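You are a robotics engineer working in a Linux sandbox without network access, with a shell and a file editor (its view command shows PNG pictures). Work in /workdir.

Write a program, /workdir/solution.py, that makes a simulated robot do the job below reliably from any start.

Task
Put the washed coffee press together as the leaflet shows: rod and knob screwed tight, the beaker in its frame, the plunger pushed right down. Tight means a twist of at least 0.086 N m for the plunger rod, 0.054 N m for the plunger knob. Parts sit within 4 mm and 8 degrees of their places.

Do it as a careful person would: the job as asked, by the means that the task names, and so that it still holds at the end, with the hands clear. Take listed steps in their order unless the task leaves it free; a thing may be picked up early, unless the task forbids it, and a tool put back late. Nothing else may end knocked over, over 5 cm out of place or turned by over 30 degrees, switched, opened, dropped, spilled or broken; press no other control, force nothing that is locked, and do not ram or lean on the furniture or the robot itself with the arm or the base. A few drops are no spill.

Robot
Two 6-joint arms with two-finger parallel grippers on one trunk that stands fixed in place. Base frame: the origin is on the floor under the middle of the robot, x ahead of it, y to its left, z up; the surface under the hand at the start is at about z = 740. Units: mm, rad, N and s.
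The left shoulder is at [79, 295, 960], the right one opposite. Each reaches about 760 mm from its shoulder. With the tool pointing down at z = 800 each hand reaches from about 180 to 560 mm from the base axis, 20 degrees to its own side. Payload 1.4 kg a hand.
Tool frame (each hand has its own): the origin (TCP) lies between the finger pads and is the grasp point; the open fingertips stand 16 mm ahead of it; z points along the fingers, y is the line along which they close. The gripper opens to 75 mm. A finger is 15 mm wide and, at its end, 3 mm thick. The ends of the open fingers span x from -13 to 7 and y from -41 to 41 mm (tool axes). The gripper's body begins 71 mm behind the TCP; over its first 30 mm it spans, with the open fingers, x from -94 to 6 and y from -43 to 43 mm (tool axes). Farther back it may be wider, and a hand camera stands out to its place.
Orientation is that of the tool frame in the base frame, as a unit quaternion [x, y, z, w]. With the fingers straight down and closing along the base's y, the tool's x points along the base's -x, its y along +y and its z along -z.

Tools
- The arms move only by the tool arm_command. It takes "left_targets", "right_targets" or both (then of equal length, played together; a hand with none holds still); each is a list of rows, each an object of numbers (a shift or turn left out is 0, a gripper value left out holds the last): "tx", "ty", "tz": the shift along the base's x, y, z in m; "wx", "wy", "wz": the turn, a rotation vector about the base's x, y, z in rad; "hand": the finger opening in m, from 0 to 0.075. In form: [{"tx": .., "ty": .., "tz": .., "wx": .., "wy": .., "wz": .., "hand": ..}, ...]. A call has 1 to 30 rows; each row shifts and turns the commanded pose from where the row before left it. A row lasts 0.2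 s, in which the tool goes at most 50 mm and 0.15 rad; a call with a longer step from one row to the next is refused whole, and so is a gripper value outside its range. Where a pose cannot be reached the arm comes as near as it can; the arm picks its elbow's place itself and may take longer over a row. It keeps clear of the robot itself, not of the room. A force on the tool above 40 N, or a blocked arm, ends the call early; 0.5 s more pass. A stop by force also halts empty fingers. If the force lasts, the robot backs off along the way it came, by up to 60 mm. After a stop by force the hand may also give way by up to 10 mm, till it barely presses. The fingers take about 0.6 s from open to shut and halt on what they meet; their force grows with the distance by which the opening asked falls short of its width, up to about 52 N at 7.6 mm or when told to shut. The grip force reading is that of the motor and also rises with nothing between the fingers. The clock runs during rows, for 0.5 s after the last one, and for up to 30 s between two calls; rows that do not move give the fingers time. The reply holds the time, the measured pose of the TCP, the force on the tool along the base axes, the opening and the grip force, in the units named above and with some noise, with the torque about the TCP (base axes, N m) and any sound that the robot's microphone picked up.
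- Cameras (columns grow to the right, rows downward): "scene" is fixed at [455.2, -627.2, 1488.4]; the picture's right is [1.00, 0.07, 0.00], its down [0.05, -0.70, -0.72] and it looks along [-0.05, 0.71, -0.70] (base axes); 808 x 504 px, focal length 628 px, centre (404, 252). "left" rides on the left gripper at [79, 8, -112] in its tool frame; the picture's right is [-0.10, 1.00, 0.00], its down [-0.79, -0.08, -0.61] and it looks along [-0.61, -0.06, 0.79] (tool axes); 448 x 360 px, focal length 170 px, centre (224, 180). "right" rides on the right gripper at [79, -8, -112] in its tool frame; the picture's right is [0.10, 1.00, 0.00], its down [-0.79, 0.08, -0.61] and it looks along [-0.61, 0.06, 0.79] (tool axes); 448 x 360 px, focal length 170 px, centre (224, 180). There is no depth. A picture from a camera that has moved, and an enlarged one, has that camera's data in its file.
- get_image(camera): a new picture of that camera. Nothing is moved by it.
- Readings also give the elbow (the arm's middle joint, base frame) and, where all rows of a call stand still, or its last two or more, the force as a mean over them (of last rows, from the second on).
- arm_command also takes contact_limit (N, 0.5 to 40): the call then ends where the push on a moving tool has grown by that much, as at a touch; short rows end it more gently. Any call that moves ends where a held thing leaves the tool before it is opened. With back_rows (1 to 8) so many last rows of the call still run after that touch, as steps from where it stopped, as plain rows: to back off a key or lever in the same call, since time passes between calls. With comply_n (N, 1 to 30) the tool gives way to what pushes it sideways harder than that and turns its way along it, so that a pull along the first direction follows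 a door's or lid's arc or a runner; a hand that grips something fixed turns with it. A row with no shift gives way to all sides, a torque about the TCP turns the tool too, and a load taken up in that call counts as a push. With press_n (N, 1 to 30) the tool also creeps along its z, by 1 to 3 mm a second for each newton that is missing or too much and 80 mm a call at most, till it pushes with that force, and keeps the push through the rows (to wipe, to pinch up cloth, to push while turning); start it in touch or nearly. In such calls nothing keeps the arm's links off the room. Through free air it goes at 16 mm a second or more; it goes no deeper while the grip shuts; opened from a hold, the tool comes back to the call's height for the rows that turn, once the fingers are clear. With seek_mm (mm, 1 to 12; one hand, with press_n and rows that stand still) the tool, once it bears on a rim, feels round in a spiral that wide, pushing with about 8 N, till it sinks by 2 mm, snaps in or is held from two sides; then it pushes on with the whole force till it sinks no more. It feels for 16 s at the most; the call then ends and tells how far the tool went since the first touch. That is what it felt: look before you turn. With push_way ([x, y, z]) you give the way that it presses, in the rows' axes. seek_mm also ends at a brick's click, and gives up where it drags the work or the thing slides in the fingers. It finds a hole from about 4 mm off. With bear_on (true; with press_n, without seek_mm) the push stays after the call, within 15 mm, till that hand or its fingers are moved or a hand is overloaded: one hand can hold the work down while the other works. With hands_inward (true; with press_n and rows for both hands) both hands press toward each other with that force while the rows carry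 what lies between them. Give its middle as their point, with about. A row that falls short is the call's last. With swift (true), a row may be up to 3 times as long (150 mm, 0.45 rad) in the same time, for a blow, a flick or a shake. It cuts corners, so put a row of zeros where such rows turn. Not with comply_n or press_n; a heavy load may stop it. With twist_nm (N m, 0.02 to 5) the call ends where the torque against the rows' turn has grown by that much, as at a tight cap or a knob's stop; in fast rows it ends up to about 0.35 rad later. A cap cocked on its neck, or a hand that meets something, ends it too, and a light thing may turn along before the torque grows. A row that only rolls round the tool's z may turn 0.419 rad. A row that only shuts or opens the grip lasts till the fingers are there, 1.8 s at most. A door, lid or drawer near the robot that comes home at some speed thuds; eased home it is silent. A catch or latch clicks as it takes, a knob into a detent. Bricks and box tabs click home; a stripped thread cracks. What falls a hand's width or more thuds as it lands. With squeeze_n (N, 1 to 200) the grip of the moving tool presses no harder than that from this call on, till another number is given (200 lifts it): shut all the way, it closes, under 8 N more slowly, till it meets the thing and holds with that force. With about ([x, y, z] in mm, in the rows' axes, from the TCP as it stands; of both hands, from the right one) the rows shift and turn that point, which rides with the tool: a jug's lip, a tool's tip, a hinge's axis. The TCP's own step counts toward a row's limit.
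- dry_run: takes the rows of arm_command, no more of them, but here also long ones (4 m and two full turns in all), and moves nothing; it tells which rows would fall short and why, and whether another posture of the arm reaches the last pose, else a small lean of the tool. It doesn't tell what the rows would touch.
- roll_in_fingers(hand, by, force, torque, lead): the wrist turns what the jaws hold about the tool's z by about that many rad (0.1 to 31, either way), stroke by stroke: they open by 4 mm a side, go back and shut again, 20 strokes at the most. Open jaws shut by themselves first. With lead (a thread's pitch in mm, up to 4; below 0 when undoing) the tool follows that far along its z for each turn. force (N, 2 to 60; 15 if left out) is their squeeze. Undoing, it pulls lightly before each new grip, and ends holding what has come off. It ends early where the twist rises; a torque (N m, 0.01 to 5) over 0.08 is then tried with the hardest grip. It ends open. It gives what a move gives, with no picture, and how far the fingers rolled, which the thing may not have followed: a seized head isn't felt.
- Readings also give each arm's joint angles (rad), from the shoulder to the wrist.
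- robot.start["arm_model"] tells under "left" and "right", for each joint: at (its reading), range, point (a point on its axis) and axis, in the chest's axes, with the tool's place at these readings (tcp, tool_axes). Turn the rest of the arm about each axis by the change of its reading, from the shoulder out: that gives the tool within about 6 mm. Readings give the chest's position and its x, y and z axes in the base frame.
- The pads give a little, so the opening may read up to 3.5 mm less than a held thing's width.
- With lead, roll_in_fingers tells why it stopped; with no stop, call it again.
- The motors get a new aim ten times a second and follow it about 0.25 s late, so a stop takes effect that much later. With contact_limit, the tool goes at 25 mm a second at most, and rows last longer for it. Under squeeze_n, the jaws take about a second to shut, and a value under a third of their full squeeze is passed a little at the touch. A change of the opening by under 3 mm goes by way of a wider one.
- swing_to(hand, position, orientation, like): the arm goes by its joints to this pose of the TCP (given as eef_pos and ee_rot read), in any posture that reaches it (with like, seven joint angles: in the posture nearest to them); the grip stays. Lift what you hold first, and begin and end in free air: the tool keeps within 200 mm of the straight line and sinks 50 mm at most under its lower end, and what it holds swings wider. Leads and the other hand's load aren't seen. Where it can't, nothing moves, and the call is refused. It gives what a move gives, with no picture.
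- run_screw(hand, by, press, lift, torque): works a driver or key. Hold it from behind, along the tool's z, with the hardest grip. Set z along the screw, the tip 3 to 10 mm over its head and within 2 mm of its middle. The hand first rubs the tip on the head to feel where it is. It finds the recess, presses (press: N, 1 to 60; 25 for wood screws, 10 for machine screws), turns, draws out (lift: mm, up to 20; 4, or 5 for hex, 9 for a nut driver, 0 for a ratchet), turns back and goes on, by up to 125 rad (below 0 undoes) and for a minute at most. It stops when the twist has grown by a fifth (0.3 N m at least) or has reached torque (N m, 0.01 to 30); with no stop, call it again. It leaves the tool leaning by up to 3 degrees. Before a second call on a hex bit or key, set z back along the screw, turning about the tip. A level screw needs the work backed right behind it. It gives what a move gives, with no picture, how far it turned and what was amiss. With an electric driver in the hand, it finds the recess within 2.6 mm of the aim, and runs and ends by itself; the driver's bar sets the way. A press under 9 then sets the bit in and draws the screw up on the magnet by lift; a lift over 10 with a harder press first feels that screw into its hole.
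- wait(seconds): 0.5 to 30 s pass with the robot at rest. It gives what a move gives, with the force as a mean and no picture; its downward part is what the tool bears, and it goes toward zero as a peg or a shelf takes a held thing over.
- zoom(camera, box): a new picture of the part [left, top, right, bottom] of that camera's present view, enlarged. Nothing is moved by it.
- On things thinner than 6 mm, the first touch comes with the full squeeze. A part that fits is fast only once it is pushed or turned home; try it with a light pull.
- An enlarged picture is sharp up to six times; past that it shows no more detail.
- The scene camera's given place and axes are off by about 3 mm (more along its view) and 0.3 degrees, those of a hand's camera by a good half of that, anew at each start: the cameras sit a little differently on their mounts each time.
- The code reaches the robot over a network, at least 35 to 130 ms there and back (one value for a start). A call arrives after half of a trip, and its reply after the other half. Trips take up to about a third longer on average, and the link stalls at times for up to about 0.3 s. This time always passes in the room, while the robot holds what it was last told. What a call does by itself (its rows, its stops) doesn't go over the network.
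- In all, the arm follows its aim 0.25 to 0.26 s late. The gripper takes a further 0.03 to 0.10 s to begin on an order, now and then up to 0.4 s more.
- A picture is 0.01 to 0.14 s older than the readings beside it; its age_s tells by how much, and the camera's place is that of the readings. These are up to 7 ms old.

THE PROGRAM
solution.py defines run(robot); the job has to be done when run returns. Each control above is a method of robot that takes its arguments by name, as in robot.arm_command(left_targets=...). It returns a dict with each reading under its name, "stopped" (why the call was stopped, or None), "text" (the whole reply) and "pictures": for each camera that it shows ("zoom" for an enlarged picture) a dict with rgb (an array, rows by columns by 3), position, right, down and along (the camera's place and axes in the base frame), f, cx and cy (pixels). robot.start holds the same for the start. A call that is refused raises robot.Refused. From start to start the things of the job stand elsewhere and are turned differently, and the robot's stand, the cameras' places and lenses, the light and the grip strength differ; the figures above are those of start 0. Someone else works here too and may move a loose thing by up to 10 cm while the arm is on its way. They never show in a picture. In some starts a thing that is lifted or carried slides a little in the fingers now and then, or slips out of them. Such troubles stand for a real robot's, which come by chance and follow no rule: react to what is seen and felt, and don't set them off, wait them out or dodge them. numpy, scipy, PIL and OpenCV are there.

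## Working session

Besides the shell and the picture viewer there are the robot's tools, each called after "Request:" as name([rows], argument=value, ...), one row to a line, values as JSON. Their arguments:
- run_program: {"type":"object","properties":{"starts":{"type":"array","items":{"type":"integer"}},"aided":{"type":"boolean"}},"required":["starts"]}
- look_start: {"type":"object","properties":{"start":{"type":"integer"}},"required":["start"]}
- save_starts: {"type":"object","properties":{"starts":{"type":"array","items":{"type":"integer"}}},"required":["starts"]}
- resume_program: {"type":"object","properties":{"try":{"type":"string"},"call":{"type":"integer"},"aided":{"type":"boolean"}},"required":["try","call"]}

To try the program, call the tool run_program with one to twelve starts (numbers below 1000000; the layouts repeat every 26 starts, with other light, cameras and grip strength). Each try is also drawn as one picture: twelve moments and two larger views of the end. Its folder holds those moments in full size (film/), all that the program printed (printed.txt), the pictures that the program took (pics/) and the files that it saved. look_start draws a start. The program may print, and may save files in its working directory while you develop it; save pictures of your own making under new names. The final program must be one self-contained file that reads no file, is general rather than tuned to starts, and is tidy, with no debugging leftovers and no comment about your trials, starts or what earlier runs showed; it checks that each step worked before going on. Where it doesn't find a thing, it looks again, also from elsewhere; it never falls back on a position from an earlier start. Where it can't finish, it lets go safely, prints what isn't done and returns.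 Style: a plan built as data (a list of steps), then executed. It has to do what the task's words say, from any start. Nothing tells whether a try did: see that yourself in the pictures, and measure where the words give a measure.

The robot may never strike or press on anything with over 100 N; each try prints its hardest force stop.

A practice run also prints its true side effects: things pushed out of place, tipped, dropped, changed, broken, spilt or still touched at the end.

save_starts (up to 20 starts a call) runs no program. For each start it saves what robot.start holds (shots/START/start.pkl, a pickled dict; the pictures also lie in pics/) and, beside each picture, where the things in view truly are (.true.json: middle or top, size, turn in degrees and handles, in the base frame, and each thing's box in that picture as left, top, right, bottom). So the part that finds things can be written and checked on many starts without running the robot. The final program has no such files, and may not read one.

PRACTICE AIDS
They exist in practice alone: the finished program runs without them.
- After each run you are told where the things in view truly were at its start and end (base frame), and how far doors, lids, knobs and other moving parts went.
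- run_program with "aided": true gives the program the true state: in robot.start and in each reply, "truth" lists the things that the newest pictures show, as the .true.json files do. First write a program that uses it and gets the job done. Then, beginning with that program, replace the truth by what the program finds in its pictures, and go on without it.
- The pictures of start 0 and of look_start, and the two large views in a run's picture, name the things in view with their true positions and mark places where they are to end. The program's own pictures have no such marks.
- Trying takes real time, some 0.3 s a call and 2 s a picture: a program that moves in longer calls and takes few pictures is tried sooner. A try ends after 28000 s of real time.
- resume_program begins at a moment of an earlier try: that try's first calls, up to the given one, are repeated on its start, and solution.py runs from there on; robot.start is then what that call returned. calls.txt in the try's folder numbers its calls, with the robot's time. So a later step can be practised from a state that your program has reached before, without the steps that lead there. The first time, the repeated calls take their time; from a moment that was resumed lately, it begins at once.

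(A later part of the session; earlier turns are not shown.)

```bash
cd /workdir; head -c 29000 src/h_job.py
```

```text
# ---------------------------------------------------------------- handling the parts

@dataclass
class Grip:
    """How a part is held: at which height and how far ahead of the TCP, how wide it is at most there, how hard.

    The hand leans by one of the tilts, and comes and goes the way (up, back).
    """
    height: float
    ahead: float
    width: float
    force: float
    opening: float = OPEN
    tilts: tuple = (0.26, 0.4, 0.55, 0.7, 0.1)
    way: tuple = (1, 0)

    def clear(self, distance):
        return distance * np.array(self.way)


@dataclass
class Fitting:
    """How a part goes onto another; heights are on the axis of that other one.

    The part's entry, a height on its own axis, is lined up with the mouth within tolerance and dipped in.
    The hand then takes it further by slide, and its foot ends at seat. The cameras take in span round the mouth.
    """
    part: str
    onto: str
    mouth: float
    seat: float
    dip: float
    tolerance: float
    entry: float = 0.0
    slide: float = 0.0
    span: float = 45.0


GRIPS = {
    "cross plate": Grip(12.5, 10, 8, 25, opening=34),
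    "mesh disc": Grip(0.5, 9, 60.6, 15),
    "spring plate": Grip(1.5, 9, 60, 15),
    "rod": Grip(128, 2, 6, 200, opening=30),
    "lid": Grip(32, 9, 19.3, 25, opening=44, tilts=(0.4, 0.55, 0.26, 0.7)),
    "knob": Grip(12.5, 8, 26.6, 35, opening=52),
    "plunger": Grip(160.5, 5, 26.6, 200, opening=52, tilts=(0.55, 0.7, 0.4, 0.9, 1.1, 1.25)),
    "beaker": Grip(74, 9, 65.8, 35, tilts=(1.22, 1.18, 1.26), way=(0, 1)),
}
SURVEY = ((310, 140, 1010, -0.2, 0.3), (340, 200, 1010, -0.3, 0.75), (480, 130, 1080, -0.4, 0.6),
          (320, 260, 1000, 0.2, 0.45), (330, 60, 980, -0.5, 0.6), (480, 300, 1080, 0, 0.6),
          (400, 230, 980, -0.7, 0.5), (260, 200, 980, -0.5, 0.1))


class Job(Planner):
    """The steps of the job."""

    def __init__(self, robot):
        super().__init__(robot)
        self.mishaps, self.strokes = (Trouble, robot.Refused, np.linalg.LinAlgError), {}

    def seek(self, things, enough, roam):
        """Looks over the table from one place after another till all the things have been seen well enough.

        At first they are sought within roam of where they were, then everywhere.
        """
        holder = self.things["frame"]
        for round_, (x, y, z, yaw, tilt) in enumerate(SURVEY):
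            for arm in self.arms:
                if arm.held or all(thing.merit > enough for thing in things) and holder.handle is not None:
                    continue
                self.retire(self.other(arm))
                self.travel(arm, pointing([x, y * arm.outward, z], yaw * arm.outward, tilt))
                for box in TILES:
                    view = self.snap(arm, box)
                    for thing in self.standing():
                        self.track(arm, view, thing)
                    self.spot(arm, view, [thing for thing in things if thing.merit > enough], 70)
                    self.spot(arm, view, [thing for thing in things if thing.merit <= enough], roam if round_ < 3 else np.inf)
                    view.pose = arm.eye
                    self.note_wood(view)
                    if holder.known and holder.handle is None:
                        self.find_handle(view)
        missing = [thing.name for thing in things if not thing.known]
        if missing:
            raise Trouble("could not find the " + ", the ".join(missing))

    def pair(self, fit):
        return self.things[fit.part], self.things[fit.onto]

    # ---- taking and leaving

    @staticmethod
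    def lies_flat(thing):
        """Whether a thing lies so low that only the very fingertips can take it."""
        return GRIPS[thing.name].height < 5 and thing.foot[2] < TABLE + 13

    def grasp(self, thing, foot, tilt):
        """A tool pose that holds the thing, were its foot there; it is still to be turned about the upright."""
        grip = GRIPS[thing.name]
        return pointing(foot + Z * grip.height, 0, tilt) @ frame(-Z * (15 if self.lies_flat(thing) else grip.ahead))

    def delivery(self, arm, thing, tool, goal, near, slide):
        """The best turn of a tool pose that holds a thing at the goal, slides it down and leaves it, as (cost, pose)."""
        grip = GRIPS[thing.name]
        gap = self.gauge(arm, grip.width + 10, [thing, *near], (thing, inv(tool) @ frame(goal)), alone=True)
        return self.stance(arm, tool, goal, gap, [(30, 0), (-slide, 0), grip.clear(45) - [slide, 0]])

    def choose_grasp(self, thing, goal, near, slide):
        """The arm and tool pose that best take the thing, and then can put its foot at the goal."""
        grip, best = GRIPS[thing.name], (np.inf, None, None)
        for arm, (rank, tilt) in product(self.arms, enumerate(grip.tilts)):
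            if arm.held or 0.3 * rank > best[0]:
                continue
            gap = self.gauge(arm, grip.opening, [thing, thing.base or thing], alone=True)
            cost, pose = self.stance(arm, self.grasp(thing, thing.foot, tilt), thing.foot, gap, [(30, 0), grip.clear(55)])
            if cost + 0.3 * rank < best[0]:
                cost += 0.3 * rank + self.delivery(arm, thing, self.grasp(thing, goal, tilt), goal, near, slide)[0]
                best = min(best, (cost, arm, pose), key=lambda choice: choice[0])
        if best[1] is None:
            raise Trouble(f"no way to take the {thing.name}")
        return best[1:]

    def relocate(self, arm, thing):
        """Searches, from where an arm is, for a thing that is not where it was."""
        thing.merit = 0.0
        self.belief.loosen(thing.index, spread(4, 0, 0))
        self.belief.loosen(arm.play, 2 * PLAY)
        view = self.snap(arm, [74, 0, 374, 241])
        if not (self.track(arm, view, thing) or self.spot(arm, view, [thing], 130)):
            raise Trouble(f"the {thing.name} is not where it was")

    def pick(self, thing, goal, near=(), slide=0.0):
        """Takes a thing up so that it can be brought to the goal; gives the arm that holds it."""
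        grip = GRIPS[thing.name]
        for _ in range(4):
            if thing.holder:
                break
            arm, pose = self.choose_grasp(thing, goal, near, slide)
            offset = inv(frame(thing.foot)) @ pose
            self.retire(self.other(arm))
            self.travel(arm, lifted(pose, *grip.clear(55)))
            arm.grip(grip.opening)
            if not self.look(arm, thing)[0] or norm(difference(frame(thing.foot) @ offset, pose)) > 20:
                self.relocate(arm, thing)
                continue
            arm.glide(lifted(frame(thing.foot) @ offset, *grip.clear(12 + 20 * grip.way[1])))
            if self.look(arm, thing)[0]:
                self.close_on(arm, thing, frame(thing.foot) @ offset)
            if not thing.holder:
                arm.grip(grip.opening)
                arm.glide(lifted(frame(thing.foot) @ offset, *grip.clear(55)))
        if not thing.holder:
            raise Trouble(f"could not take the {thing.name}")
        return thing.holder

    def close_on(self, arm, thing, pose):
        """Goes to a tool pose, shuts the fingers on a thing and lifts it, if they hold it."""
        grip = GRIPS[thing.name]
        arm.reach(lifted(pose, 4 * self.lies_flat(thing)))
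        if self.lies_flat(thing):
            arm.glide(pose, 3, push=3, touch=True)
        arm.grip(0, grip.force)
        if self.between(arm, thing):
            local, thing.origin = inv(arm.tool) @ thing.pose, thing.foot
            local[1, 3] -= apply(local, Z * grip.height)[1]
            thing.put(local, [1.5, 0.8, 1.5, 0.02, 0.05, 0.02], arm)
            arm.held = thing
            arm.glide(lifted(arm.tool, 30), 6)
            self.check_hold(arm)

    @staticmethod
    def between(arm, thing):
        """Whether the fingers stand as wide as the thing."""
        return -4.8 < arm.opening - GRIPS[thing.name].width < 0

    def check_hold(self, arm):
        if not self.between(arm, arm.held):
            raise Trouble(f"the {arm.held.name} is out of the hand")

    def release(self, arm):
        arm.send([arm.rest()])
        arm.grip(min(GRIPS[arm.held.name].width + 18, OPEN))
        arm.held.rest, arm.held.fallen, arm.held = 0.0, False, None

    @staticmethod
    def upright(arm):
        """The tool pose that stands an arm's load upright on its foot."""
        return spun(arm.tool, arm.held.foot, lean_between(arm.held.axis, Z))

    def carry(self, arm, goal, near=(), slide=0.0):
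        """Brings an arm's load, upright, to a little above the place where its foot is to be."""
        thing = arm.held
        tool = frame(goal - thing.foot) @ self.upright(arm)
        pose = self.delivery(arm, thing, tool, goal, near, slide)[1]
        if pose is None:
            raise Trouble(f"no way to bring the {thing.name} to its place")
        self.travel(arm, lifted(pose, 30))

    def lower(self, arm, place, push=0.0):
        """Takes an arm's load down, upright, till its foot is at a place; the push sets in on the way."""
        thing = arm.held
        path = arm.line(arm.tool, frame(place - thing.foot) @ self.upright(arm), 5)
        if path is None:
            raise Trouble(f"the {arm.side} arm cannot lower the {thing.name}")
        arm.follow(path, np.linspace(0, push, len(path)), touch=True)

    def set_down(self, arm, place):
        thing = arm.held
        self.carry(arm, place)
        self.look(arm, thing)
        self.lower(arm, place - Z * 2)
        place = thing.foot
        self.release(arm)
        thing.stand(place, 2, thing)
        arm.glide(lifted(arm.tool, *GRIPS[thing.name].clear(45)))
        if not self.look(arm, thing)[0]:
            raise Trouble(f"the {thing.name} does not stand where it was put")

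    # ---- putting one part on another

    def watch(self, arm, target, fit, covered=False):
        """Measures an arm's load and its target with both cameras; a covered target need not show."""
        thing, eyes = arm.held, (self.other(arm), arm)
        for span in (fit.span, 200, 200):
            seen = np.any([self.look(eye, target, thing, near=target.point(fit.mouth), span=span) for eye in eyes], 0)
            self.check_hold(arm)
            if seen[1] and (seen[0] or covered):
                return
            self.belief.loosen(target.index, spread(3, 0, 0) * ~seen[0])
            self.belief.loosen(thing.index, spread(3, 3, 0.1) * ~seen[1])
        raise Trouble(f"lost sight of the {(target if seen[1] else thing).name}")

    def align(self, arm, target, fit, hover=9.0):
        """Holds the load so that a turn of the shoulder alone takes its entry to the mouth; gives how far it is above."""
        thing = arm.held
        for _ in range(12):
            self.watch(arm, target, fit)
            point, goal = thing.point(fit.entry), target.point(fit.mouth)
            way, lean = arm.posture.jacobian(point)[:3, 1], lean_between(thing.axis, target.axis)
            above = (point - goal)[2]
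            miss = norm(point - goal - way * above / way[2])
            if norm(lean) > 0.04 or miss > 5 or not 3 < above < hover + 7:
                arm.glide(frame(goal + way * hover / way[2] - point) @ spun(arm.tool, point, lean), 6)
            elif miss > fit.tolerance:
                arm.trim(point, goal, way, fit.tolerance / 2)
            else:
                return above
        raise Trouble(f"could not line the {thing.name} up")

    def entered(self, arm, target, fit):
        """Whether the entry of an arm's load is seen to be dipped into the target's mouth."""
        thing = arm.held
        self.belief.loosen(target.index, spread(2, 0, 0))
        self.belief.loosen(thing.index, [0.5, 0.2, 0.5, 0.01, 0.03, 0.01])
        self.watch(arm, target, fit, covered=True)
        offset = thing.point(fit.entry) - target.point(fit.mouth)
        inside = offset[2] < -0.6 * fit.dip and norm(offset[:2]) < 28 and thing.axis[2] > 0.985
        if inside:
            target.stand(thing.point(fit.entry), 1.5, thing)
        return inside

    def post(self, watcher, target, height, across=None):
        """Brings a camera to where it sees a target's axis about a height."""
        points = np.array([target.point(height + up) + out for up in (-8, 0, 10, 25) for out in (0 * X, 8 * X, -8 * X, 8 * Y, -8 * Y)])
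        self.travel(watcher, self.lookout(watcher, points, [target], across))

    def present(self, thing, target, fit):
        """Holds a thing over its target, with the other hand's camera looking on; gives the arm that holds it."""
        arm = self.pick(thing, target.point(fit.mouth - fit.entry), [target], fit.slide)
        watcher = self.other(arm)
        self.retire(watcher)
        self.carry(arm, target.point(fit.mouth - fit.entry), [target], fit.slide)
        self.look(arm, thing, target)
        self.post(watcher, target, fit.mouth, target.foot - arm.eye[:3, 3])
        self.orient(watcher, target)
        return arm

    def dip(self, arm, target, fit):
        """Lines an arm's load up and dips its entry into the target's mouth."""
        descent = self.align(arm, target, fit) + fit.dip + 3
        arm.descend(arm.held.point(fit.entry), descent)

    def insert(self, fit):
        """Takes a part and dips it onto or into its target till it is seen to be in; gives the arm that holds it."""
        thing, target = self.pair(fit)
        arm = self.present(thing, target, fit)
        tries = (lambda: self.dip(arm, target, fit), lambda: arm.descend(thing.point(fit.entry), 6),
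                 lambda: arm.wiggle(thing.point(fit.entry), 3))
        for _ in range(4):
            for move in tries:
                move()
                if self.entered(arm, target, fit):
                    return arm
            arm.glide(lifted(arm.tool, 14), 6)
        raise Trouble(f"the {thing.name} does not go onto the {target.name}")

    def slide(self, arm, base, fit, push):
        """Takes a load that has entered its base on down, harder if it sticks; the base centres itself on it."""
        thing, end = arm.held, fit.mouth - fit.entry - fit.slide
        for force in (push, 1.5 * push + 3, 2 * push + 4):
            with suppress(Trouble):
                self.lower(arm, base.point(end), force)
            base.stand(thing.foot, 2, thing)
            if (thing.foot - base.foot)[2] < end + 3 + 5 * (push == 0) or not self.between(arm, thing):
                break

    def leave(self, arm, base, level):
        """Lets a part go on its base and draws the hand off."""
        thing = arm.held
        self.release(arm)
        thing.mount(base, level, 2)
        arm.glide(lifted(arm.tool, *GRIPS[thing.name].clear(max(45, base.point(base.height + 35)[2] - arm.tool[2, 3]))))

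    def measure(self, eyes, thing, doubt):
        """Measures the level at which a thing sits on its base; tells whether it was seen."""
        base = thing.base
        base.stand(base.foot, 2, base)
        thing.mount(base, thing.level, doubt)
        seen = np.any([self.look(eye, base, thing, near=thing.foot, span=2.5 * base.height) for eye in eyes], 0)[1]
        thing.level = (thing.foot - base.foot)[2]
        return seen

    def confirm(self, fit, leeway=2.5):
        """Makes sure, if need be from other places, that a part is down at its seat, and adds it to its base."""
        thing, base = self.pair(fit)
        for watcher in (None, *self.arms):
            if watcher:
                self.retire(self.other(watcher))
                self.post(watcher, base, fit.seat + thing.height / 2)
            thing.level = fit.seat
            eyes = [eye for eye in self.arms if norm(eye.eye[:3, 3] - thing.point(thing.height)) < 400]
            if eyes and self.measure(eyes, thing, leeway) and thing.level < fit.seat + leeway:
                return thing.merge(fit.seat)
        raise Trouble(f"the {thing.name} is not seen to be down on the {base.name}")

    @staticmethod
    def stroke(arm, path, push):
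        """Turns through true joint angles, pushing down harder towards the end; gives the twist there."""
        arm.send(arm.leads(path, np.interp(np.arange(len(path))[::-1], [3, 7], [push, 7])), swift=True)
        twist = arm.twist
        arm.send([arm.rest()])
        return twist

    def hangs(self, arm, base, level):
        """Whether a base is seen to hang from an arm's load, whose foot is at that level on it."""
        thing, place = arm.held, base.foot
        for doubt in (1, 2.5):
            deviation = spread(doubt + 0.015 * level, 1.5, 0.02 * doubt)
            base.put(thing.pose @ frame(-Z * level), deviation, like=thing.jacobian())
            view = self.snap(arm, self.window(arm, [base], 3))
            self.track(arm, view, thing)
            if self.track(arm, view, base):
                return True
        base.stand(place, 6)
        return False

    def choose_winding(self, thing, base):
        """The arm and tool pose that turn a thing on its base with the longest strokes."""
        best = 0.0, None, None
        for tilt, arm in product((0.26, 0.4, 0.55, 0.7), self.arms):
            gap = self.gauge(arm, GRIPS[thing.name].width + 18, [thing, base], alone=True)
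            pose = self.stance(arm, self.grasp(thing, thing.foot, tilt), thing.foot, gap, [(45, 0)])[1]
            if pose is not None:
                angle = np.ptp(self.sweep(arm, pose, thing.foot, gap, arm.swing(pose, thing.foot)))
                best = max(best, (angle - tilt + 0.3 * (norm(arm.tool[:3, 3] - pose[:3, 3]) < 80), arm, pose), key=lambda way: way[0])
        if best[1] is None:
            raise Trouble(f"no way to turn the {thing.name}")
        return best[1:]

    # ---- the steps; each can be taken up again after a mishap

    def survey(self):
        """Finds all the parts; their places tell where the drying board lies and the leaflet leans behind them."""
        self.seek(list(self.things.values()), 1.4, np.inf)
        mesh, rod = (self.things[name].foot for name in ("mesh disc", "rod"))
        self.fixtures = [(*place[:2], 62, TABLE + 8) for place in np.linspace(mesh, rod, 4)]
        self.fixtures += [(*self.things[name].foot[:2], 26, TABLE + 18) for name in ("mesh disc", "spring plate")]
        rear = unit((rod - mesh)[:2])
        last = max((thing.foot[:2] for thing in self.standing()), key=rear.dot)
        self.fixtures += [(*(last + rear * (2000 + back)), 2000, TABLE + top) for back, top in ((80, 90), (130, 180), (180, 270))]

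    def make_room(self):
        """Stands the cross plate where both hands can work on it."""
        base = self.things["cross plate"]
        place = self.free_place(base)
        if base.holder or base.fallen or norm(place - base.foot) > 1:
            self.set_down(self.pick(base, place), place)

    def stack(self, fit, push=0.0):
        """Puts a part onto or into another, takes it down as far as the hand can go, and lets it settle."""
        thing, base = self.pair(fit)
        if not thing.holder and norm((thing.foot - base.foot)[:2]) < 5:
            thing.mount(base, fit.seat, 2)
        if not thing.base:
            arm = self.insert(fit)
            if fit.slide:
                self.slide(arm, base, fit, push)
                if (thing.point(fit.entry) - base.foot)[2] > fit.mouth - 20:
                    raise Trouble(f"the {thing.name} sticks at the mouth of the {base.name}")
            self.leave(arm, base, fit.seat)
        self.confirm(fit)

    def start_thread(self, fit):
        """Sets a part on its thread, turns it back and then forward, tries it with a light pull, and lets it go."""
        (thing, base), level = self.pair(fit), fit.mouth - fit.dip
        if thing.base:
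            return
        arm = thing.holder
        if not (arm and self.hangs(arm, base, level)):
            arm = self.present(thing, base, fit)
            self.dip(arm, base, fit)
            self.retire(self.other(arm))
            tool, centre, gap = self.upright(arm), thing.foot, self.gauge(arm, arm.opening + 18, [thing, base])
            first, last = self.sweep(arm, tool, centre, gap, arm.swing(tool, centre))
            last = np.clip(first - 1.2, last, arm.swing(tool, centre))
            arm.follow(arm.arc(tool, centre, min(first, last + 1.6)), 3, touch=True)
            self.stroke(arm, arm.arc(tool, centre, last), 7)
            arm.glide(lifted(arm.tool, 25), 6)
            if not self.hangs(arm, base, level):
                raise Trouble(f"the {thing.name} has not caught the thread")
        self.lower(arm, np.r_[thing.foot[:2], TABLE + level - 2])
        base.stand(thing.foot, 3, thing)
        self.leave(arm, base, level)

    def tighten(self, fit, tight, push, slips=np.inf):
        """Screws a part down, stroke by stroke, till it is at its seat and the twist has grown well beyond tight.

        A part that a later step will tighten further is left when the fingers have slipped on it so many times there.
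        """
        (thing, base), grip, strokes = self.pair(fit), GRIPS[fit.part], self.strokes.setdefault(fit.part, [])
        thing.mount(base, thing.level, 1.5)
        arm, pose = self.choose_winding(thing, base)
        offset, middle = inv(frame(thing.foot)) @ pose, arm.swing(pose, thing.foot)
        self.retire(self.other(arm))
        self.travel(arm, lifted(pose, 40))
        arm.grip(grip.width + 18)
        if not self.measure([arm], thing, 1.5):
            raise Trouble(f"the {thing.name} is not seen on its thread")
        arm.glide(frame(thing.foot) @ offset)
        while len(strokes) < 60:
            first, last = self.sweep(arm, frame(thing.foot) @ offset, thing.foot, self.gauge(arm, arm.opening, [thing, base]), middle)
            arm.follow(arm.arc(frame(thing.foot) @ offset, thing.foot, first), swift=True)
            if not (self.measure([arm], thing, 1) or self.measure([arm], thing, 2)):
                raise Trouble(f"the {thing.name} is not seen on its thread")
            pose = arm.swung(frame(thing.foot) @ offset, thing.foot, first)
            if norm(difference(pose, arm.tool)[:3]) > 2.5:
                arm.reach(pose, 2.5)
            arm.grip(0, grip.force)
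            if not self.between(arm, thing):
                raise Trouble(f"the fingers missed the {thing.name}")
            strokes.append((thing.level, self.stroke(arm, arm.arc(arm.tool, thing.point(grip.height), last), push)))
            arm.grip(grip.width + 18)
            levels, twists = np.transpose(strokes)
            rises = np.sort(twists[levels < fit.seat + 1.5] - np.median(twists[:6]))
            if len(rises) > slips or len(rises) > 1 and rises[-2:].mean() > 1.25 * tight:
                arm.follow(arm.arc(frame(thing.foot) @ offset, thing.foot, middle), swift=True)
                arm.glide(lifted(arm.tool, 40))
                return self.confirm(fit)
        raise Trouble(f"the {thing.name} does not get tight")

    def sink_plunger(self, fit, push):
        """Puts the plunger into the beaker and pushes it to the bottom; the lid stays behind on the rim."""
        plunger, beaker = self.pair(fit)
        plunger.name = "plunger"
        if not plunger.base:
            self.insert(fit)
            plunger.base, plunger.parts = beaker, {name: plunger.parts[name] for name in ("rod", "knob")}
            beaker.parts["lid"] = fit.mouth - 12.5
        elif not plunger.holder:
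            plunger.mount(beaker, plunger.level, 3)
            self.pick(plunger, beaker.point(fit.seat), [beaker])
        arm = plunger.holder
        self.slide(arm, beaker, fit, push)
        self.leave(arm, beaker, fit.seat)
        self.confirm(fit)

    def withdraw(self):
        """Takes both hands clear of the work."""
        for arm in sorted(self.arms, key=lambda arm: -arm.tool[2, 3]):
            self.retire(arm)

    # ---- when a step goes wrong

    def recover(self):
        """Notes what has been dropped, takes both hands clear, and looks again where everything stands."""
        for arm in self.arms:
            with suppress(*self.mishaps):
                arm.send([arm.rest()] * 3)
                if arm.held and not self.between(arm, arm.held):
                    arm.held.rest, arm.held.fallen = arm.held.shape.rest / 3, True
                    arm.held.stand(arm.held.foot, 30)
                    arm.held = None
                if not arm.held:
                    arm.grip(min(arm.opening + 18, OPEN))
                for _ in range(3):
                    if arm.held or self.gauge(arm, arm.opening)(arm.true_angles) < 40:
                        arm.glide(lifted(arm.tool, 14), 6, touch=True)
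        for thing in self.standing():
            if thing.base:
                thing.merge(thing.level)
        if self.fixtures:
            loose = [thing for thing in self.things.values() if not thing.holder and not thing.base]
            for thing in loose:
                thing.merit = 0.0
            self.seek(loose, 0.6, 130)

    def attempt(self, step, arguments):
        """Does a step, anew if it goes wrong; gives what was wrong the last time if it never works."""
        for _ in range(6):
            try:
                return step(self, *arguments)
            except self.mishaps as mishap:
                reason = str(mishap)
            with suppress(*self.mishaps):
                self.recover()
        return reason

    def give_up(self):
        """Puts down what the hands hold, where there is room or else where it was, and takes them clear."""
        for arm, back in product(self.arms, (False, True)):
            with suppress(*self.mishaps):
                if arm.held:
                    self.set_down(arm, arm.held.origin if back else self.free_place(arm.held))
        with suppress(*self.mishaps):
            self.withdraw()
```

```bash
cd /workdir; tail -c +29001 src/h_job.py; cat src/z_run.py
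```

```text
# ---------------------------------------------------------------- the plan

MESH = Fitting("mesh disc", "cross plate", mouth=18, seat=2.1, dip=6, tolerance=0.5)
SPRING = Fitting("spring plate", "cross plate", mouth=18, seat=3.2, dip=6, tolerance=0.5)
ROD = Fitting("rod", "cross plate", mouth=18, seat=7, dip=5, tolerance=0.45)
LID = Fitting("lid", "cross plate", mouth=155, seat=12, dip=10, tolerance=0.5, entry=20, slide=88, span=200)
KNOB = Fitting("knob", "cross plate", mouth=155, seat=148, dip=2.5, tolerance=0.45, span=70)
PLUNGER = Fitting("cross plate", "beaker", mouth=118.5, seat=3, dip=8, tolerance=0.7, slide=115)
BEAKER = Fitting("beaker", "frame", mouth=73, seat=5.5, dip=8, tolerance=0.6, slide=63)

PLAN = [
    ("find the parts", Job.survey),
    ("stand the cross plate within reach of both hands", Job.make_room),
    ("lay the mesh disc on the cross plate", Job.stack, MESH),
    ("lay the spring plate on the mesh disc", Job.stack, SPRING),
    ("set the rod on its thread", Job.start_thread, ROD),
    ("screw the rod tight", Job.tighten, ROD, 0.086, 15, 7),
    ("slide the lid onto the rod", Job.stack, LID),
    ("set the knob on its thread", Job.start_thread, KNOB),
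    ("screw the knob tight, and by it the rod once more", Job.tighten, KNOB, 0.086, 21),
    ("push the plunger right down in the beaker", Job.sink_plunger, PLUNGER, 10),
    ("stand the beaker in its frame", Job.stack, BEAKER, 4),
    ("take the hands clear", Job.withdraw),
]


def run(robot):
    job = Job(robot)
    for number, (_, step, *arguments) in enumerate(PLAN):
        reason = job.attempt(step, arguments)
        if reason:
            job.give_up()
            print(f"Stopped: {reason}. Not done: " + "; ".join(label for label, *_ in PLAN[number:]) + ".")
            return
    print("The coffee press is put together.")
```

```bash
cd /workdir; cat dev/sm.sh; cat dev/lg.sh; cat dev/dev_solution.py; cat dev/hooks.py; ls runs | tail -12; cat dev/ed.py
```

```text
#!/bin/sh
# sm.sh RUN : one summary a start
for d in /workdir/runs/$1_start*; do echo "== ${d##*/} $(cat $d/printed.txt | tr '\n' ' ' | cut -c1-200)"
awk '/STEP/{st=$3} /TROUBLE|GIVE|FAIL|RELOC|TEXT|STOP/{print "  s" st, $0} ' $d/log.txt | sed -E "s/'_run_module_as_main', |'_run_code', |'<module>', //g" | cut -c1-150
awk '/STEP/{st=$3; if(st==5||st==8) printf "\n  %s:", st==5?"rod":"knob"} /stroke/{if(st==5||st==8) printf " %s/%s", lv, substr($5,2)} /level/{lv=$5} /hangs/{h=h " " $3} /wiggle/{w=w " s" st} /slid/{s=s " " $4} /level (plunger|beaker|lid|mesh|spring)/{l=l " " $(NF>7&&($3=="mesh"||$3=="spring")?6:5)} END{print "\n  hangs" h, "| wiggle" w, "| slid" s, "| levels" l}' $d/log.txt | sed 1d
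done
#!/bin/sh
# lg.sh RUN [from-call [to-call]] : the log without the routine lines
f=$(ls -d /workdir/runs/$1* | tail -1)/log.txt
awk -v a=${2:-0} -v b=${3:-99999} '{n=$1; gsub(/[][]/,"",n); if (n+0>=a && n+0<=b) print}' $f | grep -v -E "${SKIP:-^\[[0-9]+\]   +(nudge|grip|glide|travel|[lr] [a-z ]+ ok|spot)|\]  rel}" | sed -E 's/ +/ /g' | cut -c1-${W:-170}
import sys; sys.path.insert(0,'/workdir/dev')
import harness as H, hooks
def run(robot): H.run(robot)
from harness import *
import harness as H
from press import *
D=[1,1,1,57,57,57]
wrap(Job,'choose_grasp',lambda r,s,t,*a:log('grasp',t.name,r[0].side,'tilt %.2f'%np.arccos(-r[1][2,2]),r[0].solve(r[1])*57.3))
wrap(Arm,'grip',lambda r,s,o,*a,**k:log('  grip',s.side[0],o,'->',s.opening))
wrap(Arm,'glide',lambda r,s,g,*a,**k:log('  glide',s.side[0],'miss',difference(g,s.tool)*D))
st={}
wrap(Arm,'nudge',lambda r,s,d:log('  nudge',(d*1e3)[2:5],((s.angles-st['q'])*1e3)),lambda s,d:st.update(q=s.angles))
wrap(Arm,'descend',lambda r,s,p,d:log('descend %.1f'%d))
wrap(Scene,'refit',lambda r,s,a,v,t:log('   refit',t.name,r,t.foot-st['p']),lambda s,a,v,t:st.update(p=t.foot))
wrap(Arm,'wiggle',lambda r,s,*d:log('wiggle'))
wrap(Planner,'travel',lambda r,s,a,g:log('  travel',a.side[0],g[:3,3],'miss',difference(g,a.tool)*D))
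wrap(Job,'watch',lambda r,s,a,t,m,**k:log(' rel',a.held.point(m.entry)-t.point(m.mouth),'lean',lean_between(a.held.axis,t.axis)[:2]*57.3))
wrap(Job,'align',lambda r,s,*a:log('aligned %.1f'%r))
wrap(Job,'measure',lambda r,s,e,t,*a:log('level',t.name,r,'%.1f'%t.level,t.base.foot[:2]))
wrap(Job,'slide',lambda r,s,a,b,*k:log('slid to %.1f'%(a.held.foot-b.foot)[2],a.support))
_st=Job.stroke
def stroke(s,a,path,p):
    r=_st(a,path,p); log('stroke %.1f twist %.2f'%(abs(path[0]-path[-1])[5],r)); return r
Job.stroke=stroke
wrap(Job,'hangs',lambda r,s,a,b,l:log('hangs',r,a.held.foot-b.foot))
wrap(Job,'relocate',None,lambda s,a,t:log('RELOCATE',t.name))
wrap(Job,'insert',lambda r,s,t,*a,**k:log('inserted'))
last=[]
def tinit(s,*a): Exception.__init__(s,*a); last[:]=[a[0],[f.name for f in traceback.extract_stack()[-12:-1] if f.name not in('g','run','attempt')]]; log('TROUBLE',*last)
Trouble.__init__=tinit
wrap(Job,'recover',None,lambda s:log('RECOVER'))
034_start32
034_start35
034_start36
034_start37
035_start27
035_start30
035_start53
035_start54
035_start56
035_start59
035_start61
035_start82
def sub(f,a,b):
    f='/workdir/'+f; s=open(f).read(); assert s.count(a)==1,(f,a,s.count(a)); open(f,'w').write(s.replace(a,b))
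def span(f,a,b,new):
    f='/workdir/'+f; s=open(f).read(); assert s.count(a)==1,(f,a,s.count(a)); i=s.index(a); j=s.index(b,i+1) if b else len(s); open(f,'w').write(s[:i]+new+s[j:])
A,B,C,D,E,F,G,H,Z=['src/'+n+'.py' for n in 'a_geometry b_shapes c_vision d_belief e_arm f_scene g_plan h_job z_run'.split()]
```

```bash
cd /workdir; grep -n "out of reach" -r runs/03[2-5]*/printed.txt | cut -c1-420 | head -30; ls runs/035_start82
```

```text
calls.txt
film
film.png
log.txt
pics
printed.txt
r0004.png
r0005.png
r0009.png
r0010.png
r0014.png
r0015.png
r0019.png
r0020.png
r0024.png
r0025.png
r0029.png
r0030.png
r0034.png
r0035.png
r0039.png
r0040.png
r0045.png
r0047.png
r0053.png
r0056.png
r0057.png
r0058.png
r0060.png
r0061.png
r0065.png
r0066.png
r0069.png
r0070.png
r0072.png
r0073.png
r0077.png
r0078.png
r0083.png
r0085.png
r0093.png
r0096.png
r0097.png
r0098.png
r0100.png
r0101.png
r0107.png
r0108.png
r0110.png
r0111.png
r0115.png
r0116.png
r0121.png
r0123.png
r0132.png
r0135.png
r0136.png
r0137.png
r0139.png
r0140.png
r0144.png
r0145.png
r0152.png
r0153.png
r0163.png
r0164.png
r0167.png
r0168.png
r0171.png
r0172.png
r0175.png
r0176.png
r0179.png
r0180.png
r0183.png
r0184.png
r0187.png
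r0188.png
r0191.png
r0192.png
r0193.png
r0203.png
r0206.png
r0212.png
r0218.png
r0224.png
r0230.png
r0236.png
r0242.png
r0248.png
r0254.png
r0260.png
r0266.png
r0272.png
r0278.png
r0287.png
r0292.png
r0294.png
r0310.png
r0313.png
r0314.png
r0315.png
r0317.png
r0318.png
r0325.png
r0326.png
r0329.png
r0330.png
r0332.png
r0333.png
r0338.png
r0339.png
r0345.png
r0347.png
r0364.png
r0365.png
r0368.png
r0369.png
r0372.png
r0373.png
r0376.png
r0377.png
r0380.png
r0381.png
r0382.png
r0383.png
r0387.png
r0390.png
r0391.png
r0392.png
r0394.png
r0395.png
r0402.png
r0403.png
r0405.png
r0406.png
r0416.png
r0423.png
r0430.png
r0437.png
s0004.pkl
s0005.pkl
s0009.pkl
s0010.pkl
s0014.pkl
s0015.pkl
s0019.pkl
s0020.pkl
s0024.pkl
s0025.pkl
s0029.pkl
s0030.pkl
s0034.pkl
s0035.pkl
s0039.pkl
s0040.pkl
s0045.pkl
s0047.pkl
s0053.pkl
s0056.pkl
s0057.pkl
s0058.pkl
s0060.pkl
s0061.pkl
s0065.pkl
s0066.pkl
s0069.pkl
s0070.pkl
s0072.pkl
s0073.pkl
s0077.pkl
s0078.pkl
s0083.pkl
s0085.pkl
s0093.pkl
s0096.pkl
s0097.pkl
s0098.pkl
s0100.pkl
s0101.pkl
s0107.pkl
s0108.pkl
s0110.pkl
s0111.pkl
s0115.pkl
s0116.pkl
s0121.pkl
s0123.pkl
s0132.pkl
s0135.pkl
s0136.pkl
s0137.pkl
s0139.pkl
s0140.pkl
s0144.pkl
s0145.pkl
s0152.pkl
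s0153.pkl
s0163.pkl
s0164.pkl
s0167.pkl
s0168.pkl
s0171.pkl
s0172.pkl
s0175.pkl
s0176.pkl
s0179.pkl
s0180.pkl
s0183.pkl
s0184.pkl
s0187.pkl
s0188.pkl
s0191.pkl
s0192.pkl
s0193.pkl
s0203.pkl
s0206.pkl
s0212.pkl
s0218.pkl
s0224.pkl
s0230.pkl
s0236.pkl
s0242.pkl
s0248.pkl
s0254.pkl
s0260.pkl
s0266.pkl
s0272.pkl
s0278.pkl
s0287.pkl
s0292.pkl
s0294.pkl
s0310.pkl
s0313.pkl
s0314.pkl
s0315.pkl
s0317.pkl
s0318.pkl
s0325.pkl
s0326.pkl
s0329.pkl
s0330.pkl
s0332.pkl
s0333.pkl
s0338.pkl
s0339.pkl
s0345.pkl
s0347.pkl
s0364.pkl
s0365.pkl
s0368.pkl
s0369.pkl
s0372.pkl
s0373.pkl
s0376.pkl
s0377.pkl
s0380.pkl
s0381.pkl
s0382.pkl
s0383.pkl
s0387.pkl
s0390.pkl
s0391.pkl
s0392.pkl
s0394.pkl
s0395.pkl
s0402.pkl
s0403.pkl
s0405.pkl
s0406.pkl
s0416.pkl
s0423.pkl
s0430.pkl
s0437.pkl
solution.py
step0.pkl
step1.pkl
step2.pkl
step3.pkl
step4.pkl
step5.pkl
step6.pkl
step7.pkl
v0004.jpg
v0005.jpg
v0009.jpg
v0010.jpg
v0014.jpg
v0015.jpg
v0019.jpg
v0020.jpg
v0024.jpg
v0025.jpg
v0029.jpg
v0030.jpg
v0034.jpg
v0035.jpg
v0039.jpg
v0040.jpg
v0045.jpg
v0047.jpg
v0053.jpg
v0056.jpg
v0057.jpg
v0058.jpg
v0060.jpg
v0061.jpg
v0065.jpg
v0066.jpg
v0069.jpg
v0070.jpg
v0072.jpg
v0073.jpg
v0077.jpg
v0078.jpg
v0083.jpg
v0085.jpg
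v0093.jpg
v0096.jpg
v0097.jpg
v0098.jpg
v0100.jpg
v0101.jpg
v0107.jpg
v0108.jpg
v0110.jpg
v0111.jpg
v0115.jpg
v0116.jpg
v0121.jpg
v0123.jpg
v0132.jpg
v0135.jpg
v0136.jpg
v0137.jpg
v0139.jpg
v0140.jpg
v0144.jpg
v0145.jpg
v0152.jpg
v0153.jpg
v0163.jpg
v0164.jpg
v0167.jpg
v0168.jpg
v0171.jpg
v0172.jpg
v0175.jpg
v0176.jpg
v0179.jpg
v0180.jpg
v0183.jpg
v0184.jpg
v0187.jpg
v0188.jpg
v0191.jpg
v0192.jpg
v0193.jpg
v0203.jpg
v0206.jpg
v0212.jpg
v0218.jpg
v0224.jpg
v0230.jpg
v0236.jpg
v0242.jpg
v0248.jpg
v0254.jpg
v0260.jpg
v0266.jpg
v0272.jpg
v0278.jpg
v0287.jpg
v0292.jpg
v0294.jpg
v0310.jpg
v0313.jpg
v0314.jpg
v0315.jpg
v0317.jpg
v0318.jpg
v0325.jpg
v0326.jpg
v0329.jpg
v0330.jpg
v0332.jpg
v0333.jpg
v0338.jpg
v0339.jpg
v0345.jpg
v0347.jpg
v0364.jpg
v0365.jpg
v0368.jpg
v0369.jpg
v0372.jpg
v0373.jpg
v0376.jpg
v0377.jpg
v0380.jpg
v0381.jpg
v0382.jpg
v0383.jpg
v0387.jpg
v0390.jpg
v0391.jpg
v0392.jpg
v0394.jpg
v0395.jpg
v0402.jpg
v0403.jpg
v0405.jpg
v0406.jpg
v0416.jpg
v0423.jpg
v0430.jpg
v0437.jpg
```

```bash
cd /workdir; cat dev/harness.py; grep -n -E "TEXT|TROUBLE|RECOVER|STEP|GIVE" runs/035_start82/log.txt | cut -c1-520 | head -70
```

```text
"""Development wrapper: logs, overlays, checkpoints."""
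import sys,pickle,os,traceback,time
import numpy as np,cv2
import press as P
np.set_printoptions(precision=1,suppress=True,linewidth=200)
class Rec:
    def __init__(s,robot): s.r=robot; s.n=0; s.start=robot.start; s.Refused=robot.Refused; s.last=None; s.truth={}; s.clock=0
    def __getattr__(s,name):
        if name.startswith('__'): raise AttributeError(name)
        def f(**k):
            s.n+=1; r=getattr(s.r,name)(**k); s.last=r; s.clock=r.get('clock',s.clock)
            if r.get('truth'): s.truth.update({t['name']:t for t in r['truth']})
            if r.get('stopped'): log('STOP',r['stopped'])
            for l in r['text'].split('\n'):
                if any(w in l for w in('sound','heard','short','thud','click','crack','slid')): log('  TEXT',l[:200])
            return r
        return f
rec=None; views=[]
def log(*a): print(f'[{rec.n if rec else 0}]',*a,file=open('log.txt','a'))
def wrap(cls,name,after=None,before=None):
    f=getattr(cls,name)
    def g(s,*a,**k):
        if before: before(s,*a,**k)
        r=f(s,*a,**k)
        if after: after(r,s,*a,**k)
        return r
    setattr(cls,name,g)
fits=[]
wrap(P.View,'fit',lambda r,s,*a:fits.append((s,r)))
def draw(view,fit,col):
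    if fit is None: return
    for u,w in zip(view.project(fit.points),fit.weights): cv2.circle(view.over,tuple(np.round(u*4).astype(int).tolist()),3,col if w>.4 else (255,0,0),-1,cv2.LINE_AA,2)
def flush():
    while views:
        v=views.pop(); cv2.imwrite(f'v{v.n:04d}.jpg',v.over[...,::-1],[1,92])
def snapped(v,s,arm,box):
    flush(); v.n=rec.n; v.over=v.rgb.copy(); cv2.putText(v.over,f'{rec.n} {arm.side[0]}',(3,14),0,.5,(255,255,0)); views.append(v); cv2.imwrite(f'r{v.n:04d}.png',v.rgb[...,::-1])
    if DUMP:
        robot=s.robot; s.robot=None
        attach(s,None)
        pickle.dump((s,arm.side,dict(rgb=v.rgb,f=v.focal,cx=v.centre[0]+.5,cy=v.centre[1]+.5)),open(f's{v.n:04d}.pkl','wb')); attach(s,robot)
wrap(P.Scene,'snap',snapped); DUMP=True
sur=[0]
wrap(P.Belief,'surprise',lambda r,*a:sur.__setitem__(0,r))
pre={}
def tracked(ok,s,arm,view,t):
    f=max([f for v,f in fits if f],key=lambda f:f.quality,default=None); draw(view,f,(0,255,0) if ok else (0,160,255))
    if not ok or VERBOSE: log(f'   {arm.side[0]} {t.name[:6]}',('ok' if ok else 'NO'),f'q{f.quality:.2f} n{len(f.points)} s{sur[0]:.1f}' if f else '-',f'sd{pre["sd"]:.1f}',t.foot-pre['p'] if ok else '')
def pretrack(s,arm,view,t): fits.clear(); sur[0]=-1; pre.update(p=t.foot,sd=s.doubt(arm,t)[1])
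wrap(P.Scene,'track',tracked,pretrack); VERBOSE=True
def spotted(r,s,arm,view,things,roam=0):
    if things: log('   spot',arm.side[0],[(t.name[:6],*t.foot[:2].round().astype(int).tolist(),round(float(t.merit),1)) for t in r])
wrap(P.Scene,'spot',spotted)
def attach(job,robot):
    job.robot=robot
    for a in job.arms: a.robot=robot
    job.mishaps=(P.Trouble,robot.Refused,np.linalg.LinAlgError) if robot else None
def save(job,i):
    robot=job.robot; attach(job,None); pickle.dump((job,i,rec.n),open(f'step{i}.pkl','wb')); attach(job,robot)
def run(robot,resume=None,stop=99,extra=None):
    global rec
    rec=Rec(robot); first=0
    if resume: job,first,rec.n=pickle.load(open(resume,'rb')); attach(job,rec)
    else: job=P.Job(rec)
    if isinstance(first,str): first=99
    try:
        for i,(_,step,*args) in list(enumerate(P.PLAN))[first:stop]:
            save(job,i); log('STEP',i,_,'t',rec.clock,time.strftime('%H:%M:%S')); why=job.attempt(step,args)
            if why: log('GIVE UP',why); print(f'[{rec.n}] step {i}',why); job.give_up(); flush(); return
        save(job,min(stop,len(P.PLAN))); log('END',rec.clock,time.strftime('%H:%M:%S'))
        if extra: extra(job)
    except Exception as e: log('FAIL',traceback.format_exc()); print(f'[{rec.n}]',repr(e))
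    flush()
1:[0] STEP 0 find the parts t 0 01:35:02
149:[40] STEP 1 stand the cross plate within reach of both hands t 140.2 01:39:30
150:[40] STEP 2 lay the mesh disc on the cross plate t 140.2 01:39:30
210:[78] STEP 3 lay the spring plate on the mesh disc t 197.7 01:40:48
265:[116] STEP 4 set the rod on its thread t 260.0 01:41:58
313:[153] TROUBLE the rod has not caught the thread ['_run_module_as_main', '_run_code', '<module>', 'start_thread']
314:[153] RECOVER
443:[198] STEP 5 screw the rod tight t 451.4 01:47:34
534:[287] STEP 6 slide the lid onto the rod t 632.0 01:51:16
605:[339] STEP 7 set the knob on its thread t 715.8 01:53:02
615:[351]   TEXT left hand out of reach, approached as far as the arm can: row 5 (row 5: the arm would meet the other arm; short by 4.0 mm and 0.0 rad)
616:[351] TROUBLE the left arm fell short ['start_thread', 'present', 'carry', 'travel', 'follow', 'send', 'command']
617:[351] RECOVER
620:[355]   TEXT left hand out of reach, approached as far as the arm can: row 4 (row 4: the arm is stretched; short by 4.0 mm and 0.0 rad)
621:[355] TROUBLE the left arm fell short ['<module>', 'recover', 'glide', 'follow', 'send', 'command']
720:[410]   TEXT left hand out of reach, approached as far as the arm can: row 7 (row 7: the arm would meet the robot's body; short by 1.0 mm and 0.122 rad)
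721:[410] TROUBLE the left arm fell short ['_run_module_as_main', '_run_code', '<module>', 'start_thread', 'stroke', 'stroke', 'send', 'command']
722:[410] RECOVER
723:[412]   TEXT left hand out of reach, approached as far as the arm can: row 1 (row 1: the arm would meet the robot's body; short by 10.0 mm and 0.035 rad)
724:[412] TROUBLE the left arm fell short ['<module>', 'recover', 'glide', 'follow', 'send', 'command']
726:[415]   TEXT left hand out of reach, approached as far as the arm can: row 1 (row 1: the arm would meet the robot's body; short by 31.0 mm and 0.017 rad)
727:[415] TROUBLE the left arm fell short ['<module>', 'recover', 'seek', 'retire', 'follow', 'send', 'command']
731:[417]   TEXT left hand out of reach, approached as far as the arm can: row 1 (row 1: the arm would meet the robot's body; short by 3.0 mm and 0.035 rad)
732:[417] TROUBLE the left arm fell short ['_run_module_as_main', '_run_code', '<module>', 'start_thread', 'lower', 'follow', 'send', 'command']
733:[417] RECOVER
734:[419]   TEXT left hand out of reach, approached as far as the arm can: row 1 (row 1: the arm would meet the robot's body; short by 11.0 mm and 0.017 rad)
735:[419] TROUBLE the left arm fell short ['<module>', 'recover', 'glide', 'follow', 'send', 'command']
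737:[422]   TEXT left hand out of reach, approached as far as the arm can: row 1 (row 1: the arm would meet the robot's body; short by 31.0 mm and 0.017 rad)
738:[422] TROUBLE the left arm fell short ['<module>', 'recover', 'seek', 'retire', 'follow', 'send', 'command']
742:[424]   TEXT left hand out of reach, approached as far as the arm can: row 1 (row 1: the arm would meet the robot's body; short by 3.0 mm and 0.035 rad)
743:[424] TROUBLE the left arm fell short ['_run_module_as_main', '_run_code', '<module>', 'start_thread', 'lower', 'follow', 'send', 'command']
744:[424] RECOVER
745:[426]   TEXT left hand out of reach, approached as far as the arm can: row 1 (row 1: the arm would meet the robot's body; short by 11.0 mm and 0.017 rad)
746:[426] TROUBLE the left arm fell short ['<module>', 'recover', 'glide', 'follow', 'send', 'command']
748:[429]   TEXT left hand out of reach, approached as far as the arm can: row 1 (row 1: the arm would meet the robot's body; short by 31.0 mm and 0.017 rad)
749:[429] TROUBLE the left arm fell short ['<module>', 'recover', 'seek', 'retire', 'follow', 'send', 'command']
753:[431]   TEXT left hand out of reach, approached as far as the arm can: row 1 (row 1: the arm would meet the robot's body; short by 3.0 mm and 0.035 rad)
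754:[431] TROUBLE the left arm fell short ['_run_module_as_main', '_run_code', '<module>', 'start_thread', 'lower', 'follow', 'send', 'command']
755:[431] RECOVER
756:[433]   TEXT left hand out of reach, approached as far as the arm can: row 1 (row 1: the arm would meet the robot's body; short by 10.0 mm and 0.017 rad)
757:[433] TROUBLE the left arm fell short ['<module>', 'recover', 'glide', 'follow', 'send', 'command']
759:[436]   TEXT left hand out of reach, approached as far as the arm can: row 1 (row 1: the arm would meet the robot's body; short by 30.0 mm and 0.017 rad)
760:[436] TROUBLE the left arm fell short ['<module>', 'recover', 'seek', 'retire', 'follow', 'send', 'command']
764:[438]   TEXT left hand out of reach, approached as far as the arm can: row 1 (row 1: the arm would meet the robot's body; short by 3.0 mm and 0.035 rad)
765:[438] TROUBLE the left arm fell short ['_run_module_as_main', '_run_code', '<module>', 'start_thread', 'lower', 'follow', 'send', 'command']
766:[438] RECOVER
767:[440]   TEXT left hand out of reach, approached as far as the arm can: row 1 (row 1: the arm would meet the robot's body; short by 11.0 mm and 0.017 rad)
768:[440] TROUBLE the left arm fell short ['<module>', 'recover', 'glide', 'follow', 'send', 'command']
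770:[443]   TEXT left hand out of reach, approached as far as the arm can: row 1 (row 1: the arm would meet the robot's body; short by 30.0 mm and 0.017 rad)
771:[443] TROUBLE the left arm fell short ['<module>', 'recover', 'seek', 'retire', 'follow', 'send', 'command']
772:[443] GIVE UP the left arm fell short
773:[444]   TEXT left hand out of reach, approached as far as the arm can: row 1 (row 1: the arm would meet the robot's body; short by 31.0 mm and 0.017 rad)
774:[444] TROUBLE the left arm fell short ['<module>', 'give_up', 'set_down', 'carry', 'travel', 'follow', 'send', 'command']
775:[445]   TEXT left hand out of reach, approached as far as the arm can: row 1 (row 1: the arm would meet the robot's body; short by 31.0 mm and 0.017 rad)
776:[445] TROUBLE the left arm fell short ['<module>', 'give_up', 'set_down', 'carry', 'travel', 'follow', 'send', 'command']
777:[446]   TEXT left hand out of reach, approached as far as the arm can: row 1 (row 1: the arm would meet the robot's body; short by 31.0 mm and 0.017 rad)
778:[446] TROUBLE the left arm fell short ['_run_module_as_main', '_run_code', '<module>', 'give_up', 'withdraw', 'retire', 'follow', 'send', 'command']
```

```bash
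cd /workdir; sed -n '405,418p' runs/035_start82/calls.txt | cut -c1-400; cat dev/t_res.py; grep -l -E "out of reach" runs/*/log.txt | wc -l; grep -h -E "out of reach" runs/*/log.txt | sed -E 's/.*\(row[s]? [0-9, -]+: ([^;]*);.*/\1/' | sort | uniq -c; for f in $(grep -l -E "out of reach" runs/*/log.txt); do echo $f; grep -E "out of reach" $f | head -3 | cut -c1-200; done
```

```text
405 853.8 s zoom
406 854.5 s zoom
407 858.0 s arm_command
408 863.5 s arm_command
409 866.8 s arm_command
410 868.9 s arm_command
411 870.1 s arm_command
412 870.9 s arm_command
413 872.1 s arm_command
414 873.0 s arm_command
415 874.0 s arm_command
416 874.1 s zoom
417 875.6 s arm_command
418 876.8 s arm_command
import sys,glob,pickle; sys.path.insert(0,'/workdir/dev')
from press import *
np.set_printoptions(precision=2,suppress=True,linewidth=200)
def load(run,n):
    job,side,pic=pickle.load(open(sorted(glob.glob(f'/workdir/runs/{run}*'))[-1]+f'/s{n:04d}.pkl','rb')); arm=job.arms[side=='right']
    for n,t in job.things.items(): t.shape=SHAPES[n]
    return job,arm,View(pic,arm.eye,arm.tone)
if __name__=='__main__':
  for a in sys.argv[2:]:
    run,n=a.split(':'); job,arm,v=load(run,int(n)); t=job.things[sys.argv[1]]
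    cov,ac=job.doubt(arm,t); f=v.fit(t.stack,t.pose,4*cov+np.diag(spread(.5,.5,.005)**2),3,job.cover(t))
    R=np.kron(np.eye(2),v.pose[:3,:3].T); k=np.array([1,1,1,57,57,57])
    print(a,arm.side,'q%.2f'%f.quality,'res',R@difference(f.pose,t.pose)*k,'sd fit',np.sqrt(np.diag(R@f.covariance@R.T))*k,'sd prior',np.sqrt(np.diag(R@cov@R.T))*k,'dist %.0f'%norm(t.foot-v.eye))
3
      6 joint 4 at its end (1 is at the shoulder)
      1 the arm is stretched
      2 the arm would meet the other arm
     22 the arm would meet the robot's body
runs/032_start5/log.txt
[765]   TEXT right hand out of reach, approached as far as the arm can: row 4 (row 4: the arm would meet the robot's body; short by 4.0 mm and 0.0 rad)
runs/033_start2/log.txt
[327]   TEXT left hand out of reach, approached as far as the arm can: row 5 (row 5: the arm would meet the robot's body; short by 19.0 mm and 0.035 rad)
[335]   TEXT left hand out of reach, approached as far as the arm can: row 2 (row 2: joint 4 at its end (1 is at the shoulder); short by 19.0 mm and 0.017 rad)
[338]   TEXT left hand out of reach, approached as far as the arm can: row 1 (row 1: joint 4 at its end (1 is at the shoulder); short by 31.0 mm and 0.052 rad)
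runs/035_start82/log.txt
[351]   TEXT left hand out of reach, approached as far as the arm can: row 5 (row 5: the arm would meet the other arm; short by 4.0 mm and 0.0 rad)
[355]   TEXT left hand out of reach, approached as far as the arm can: row 4 (row 4: the arm is stretched; short by 4.0 mm and 0.0 rad)
[410]   TEXT left hand out of reach, approached as far as the arm can: row 7 (row 7: the arm would meet the robot's body; short by 1.0 mm and 0.122 rad)
```

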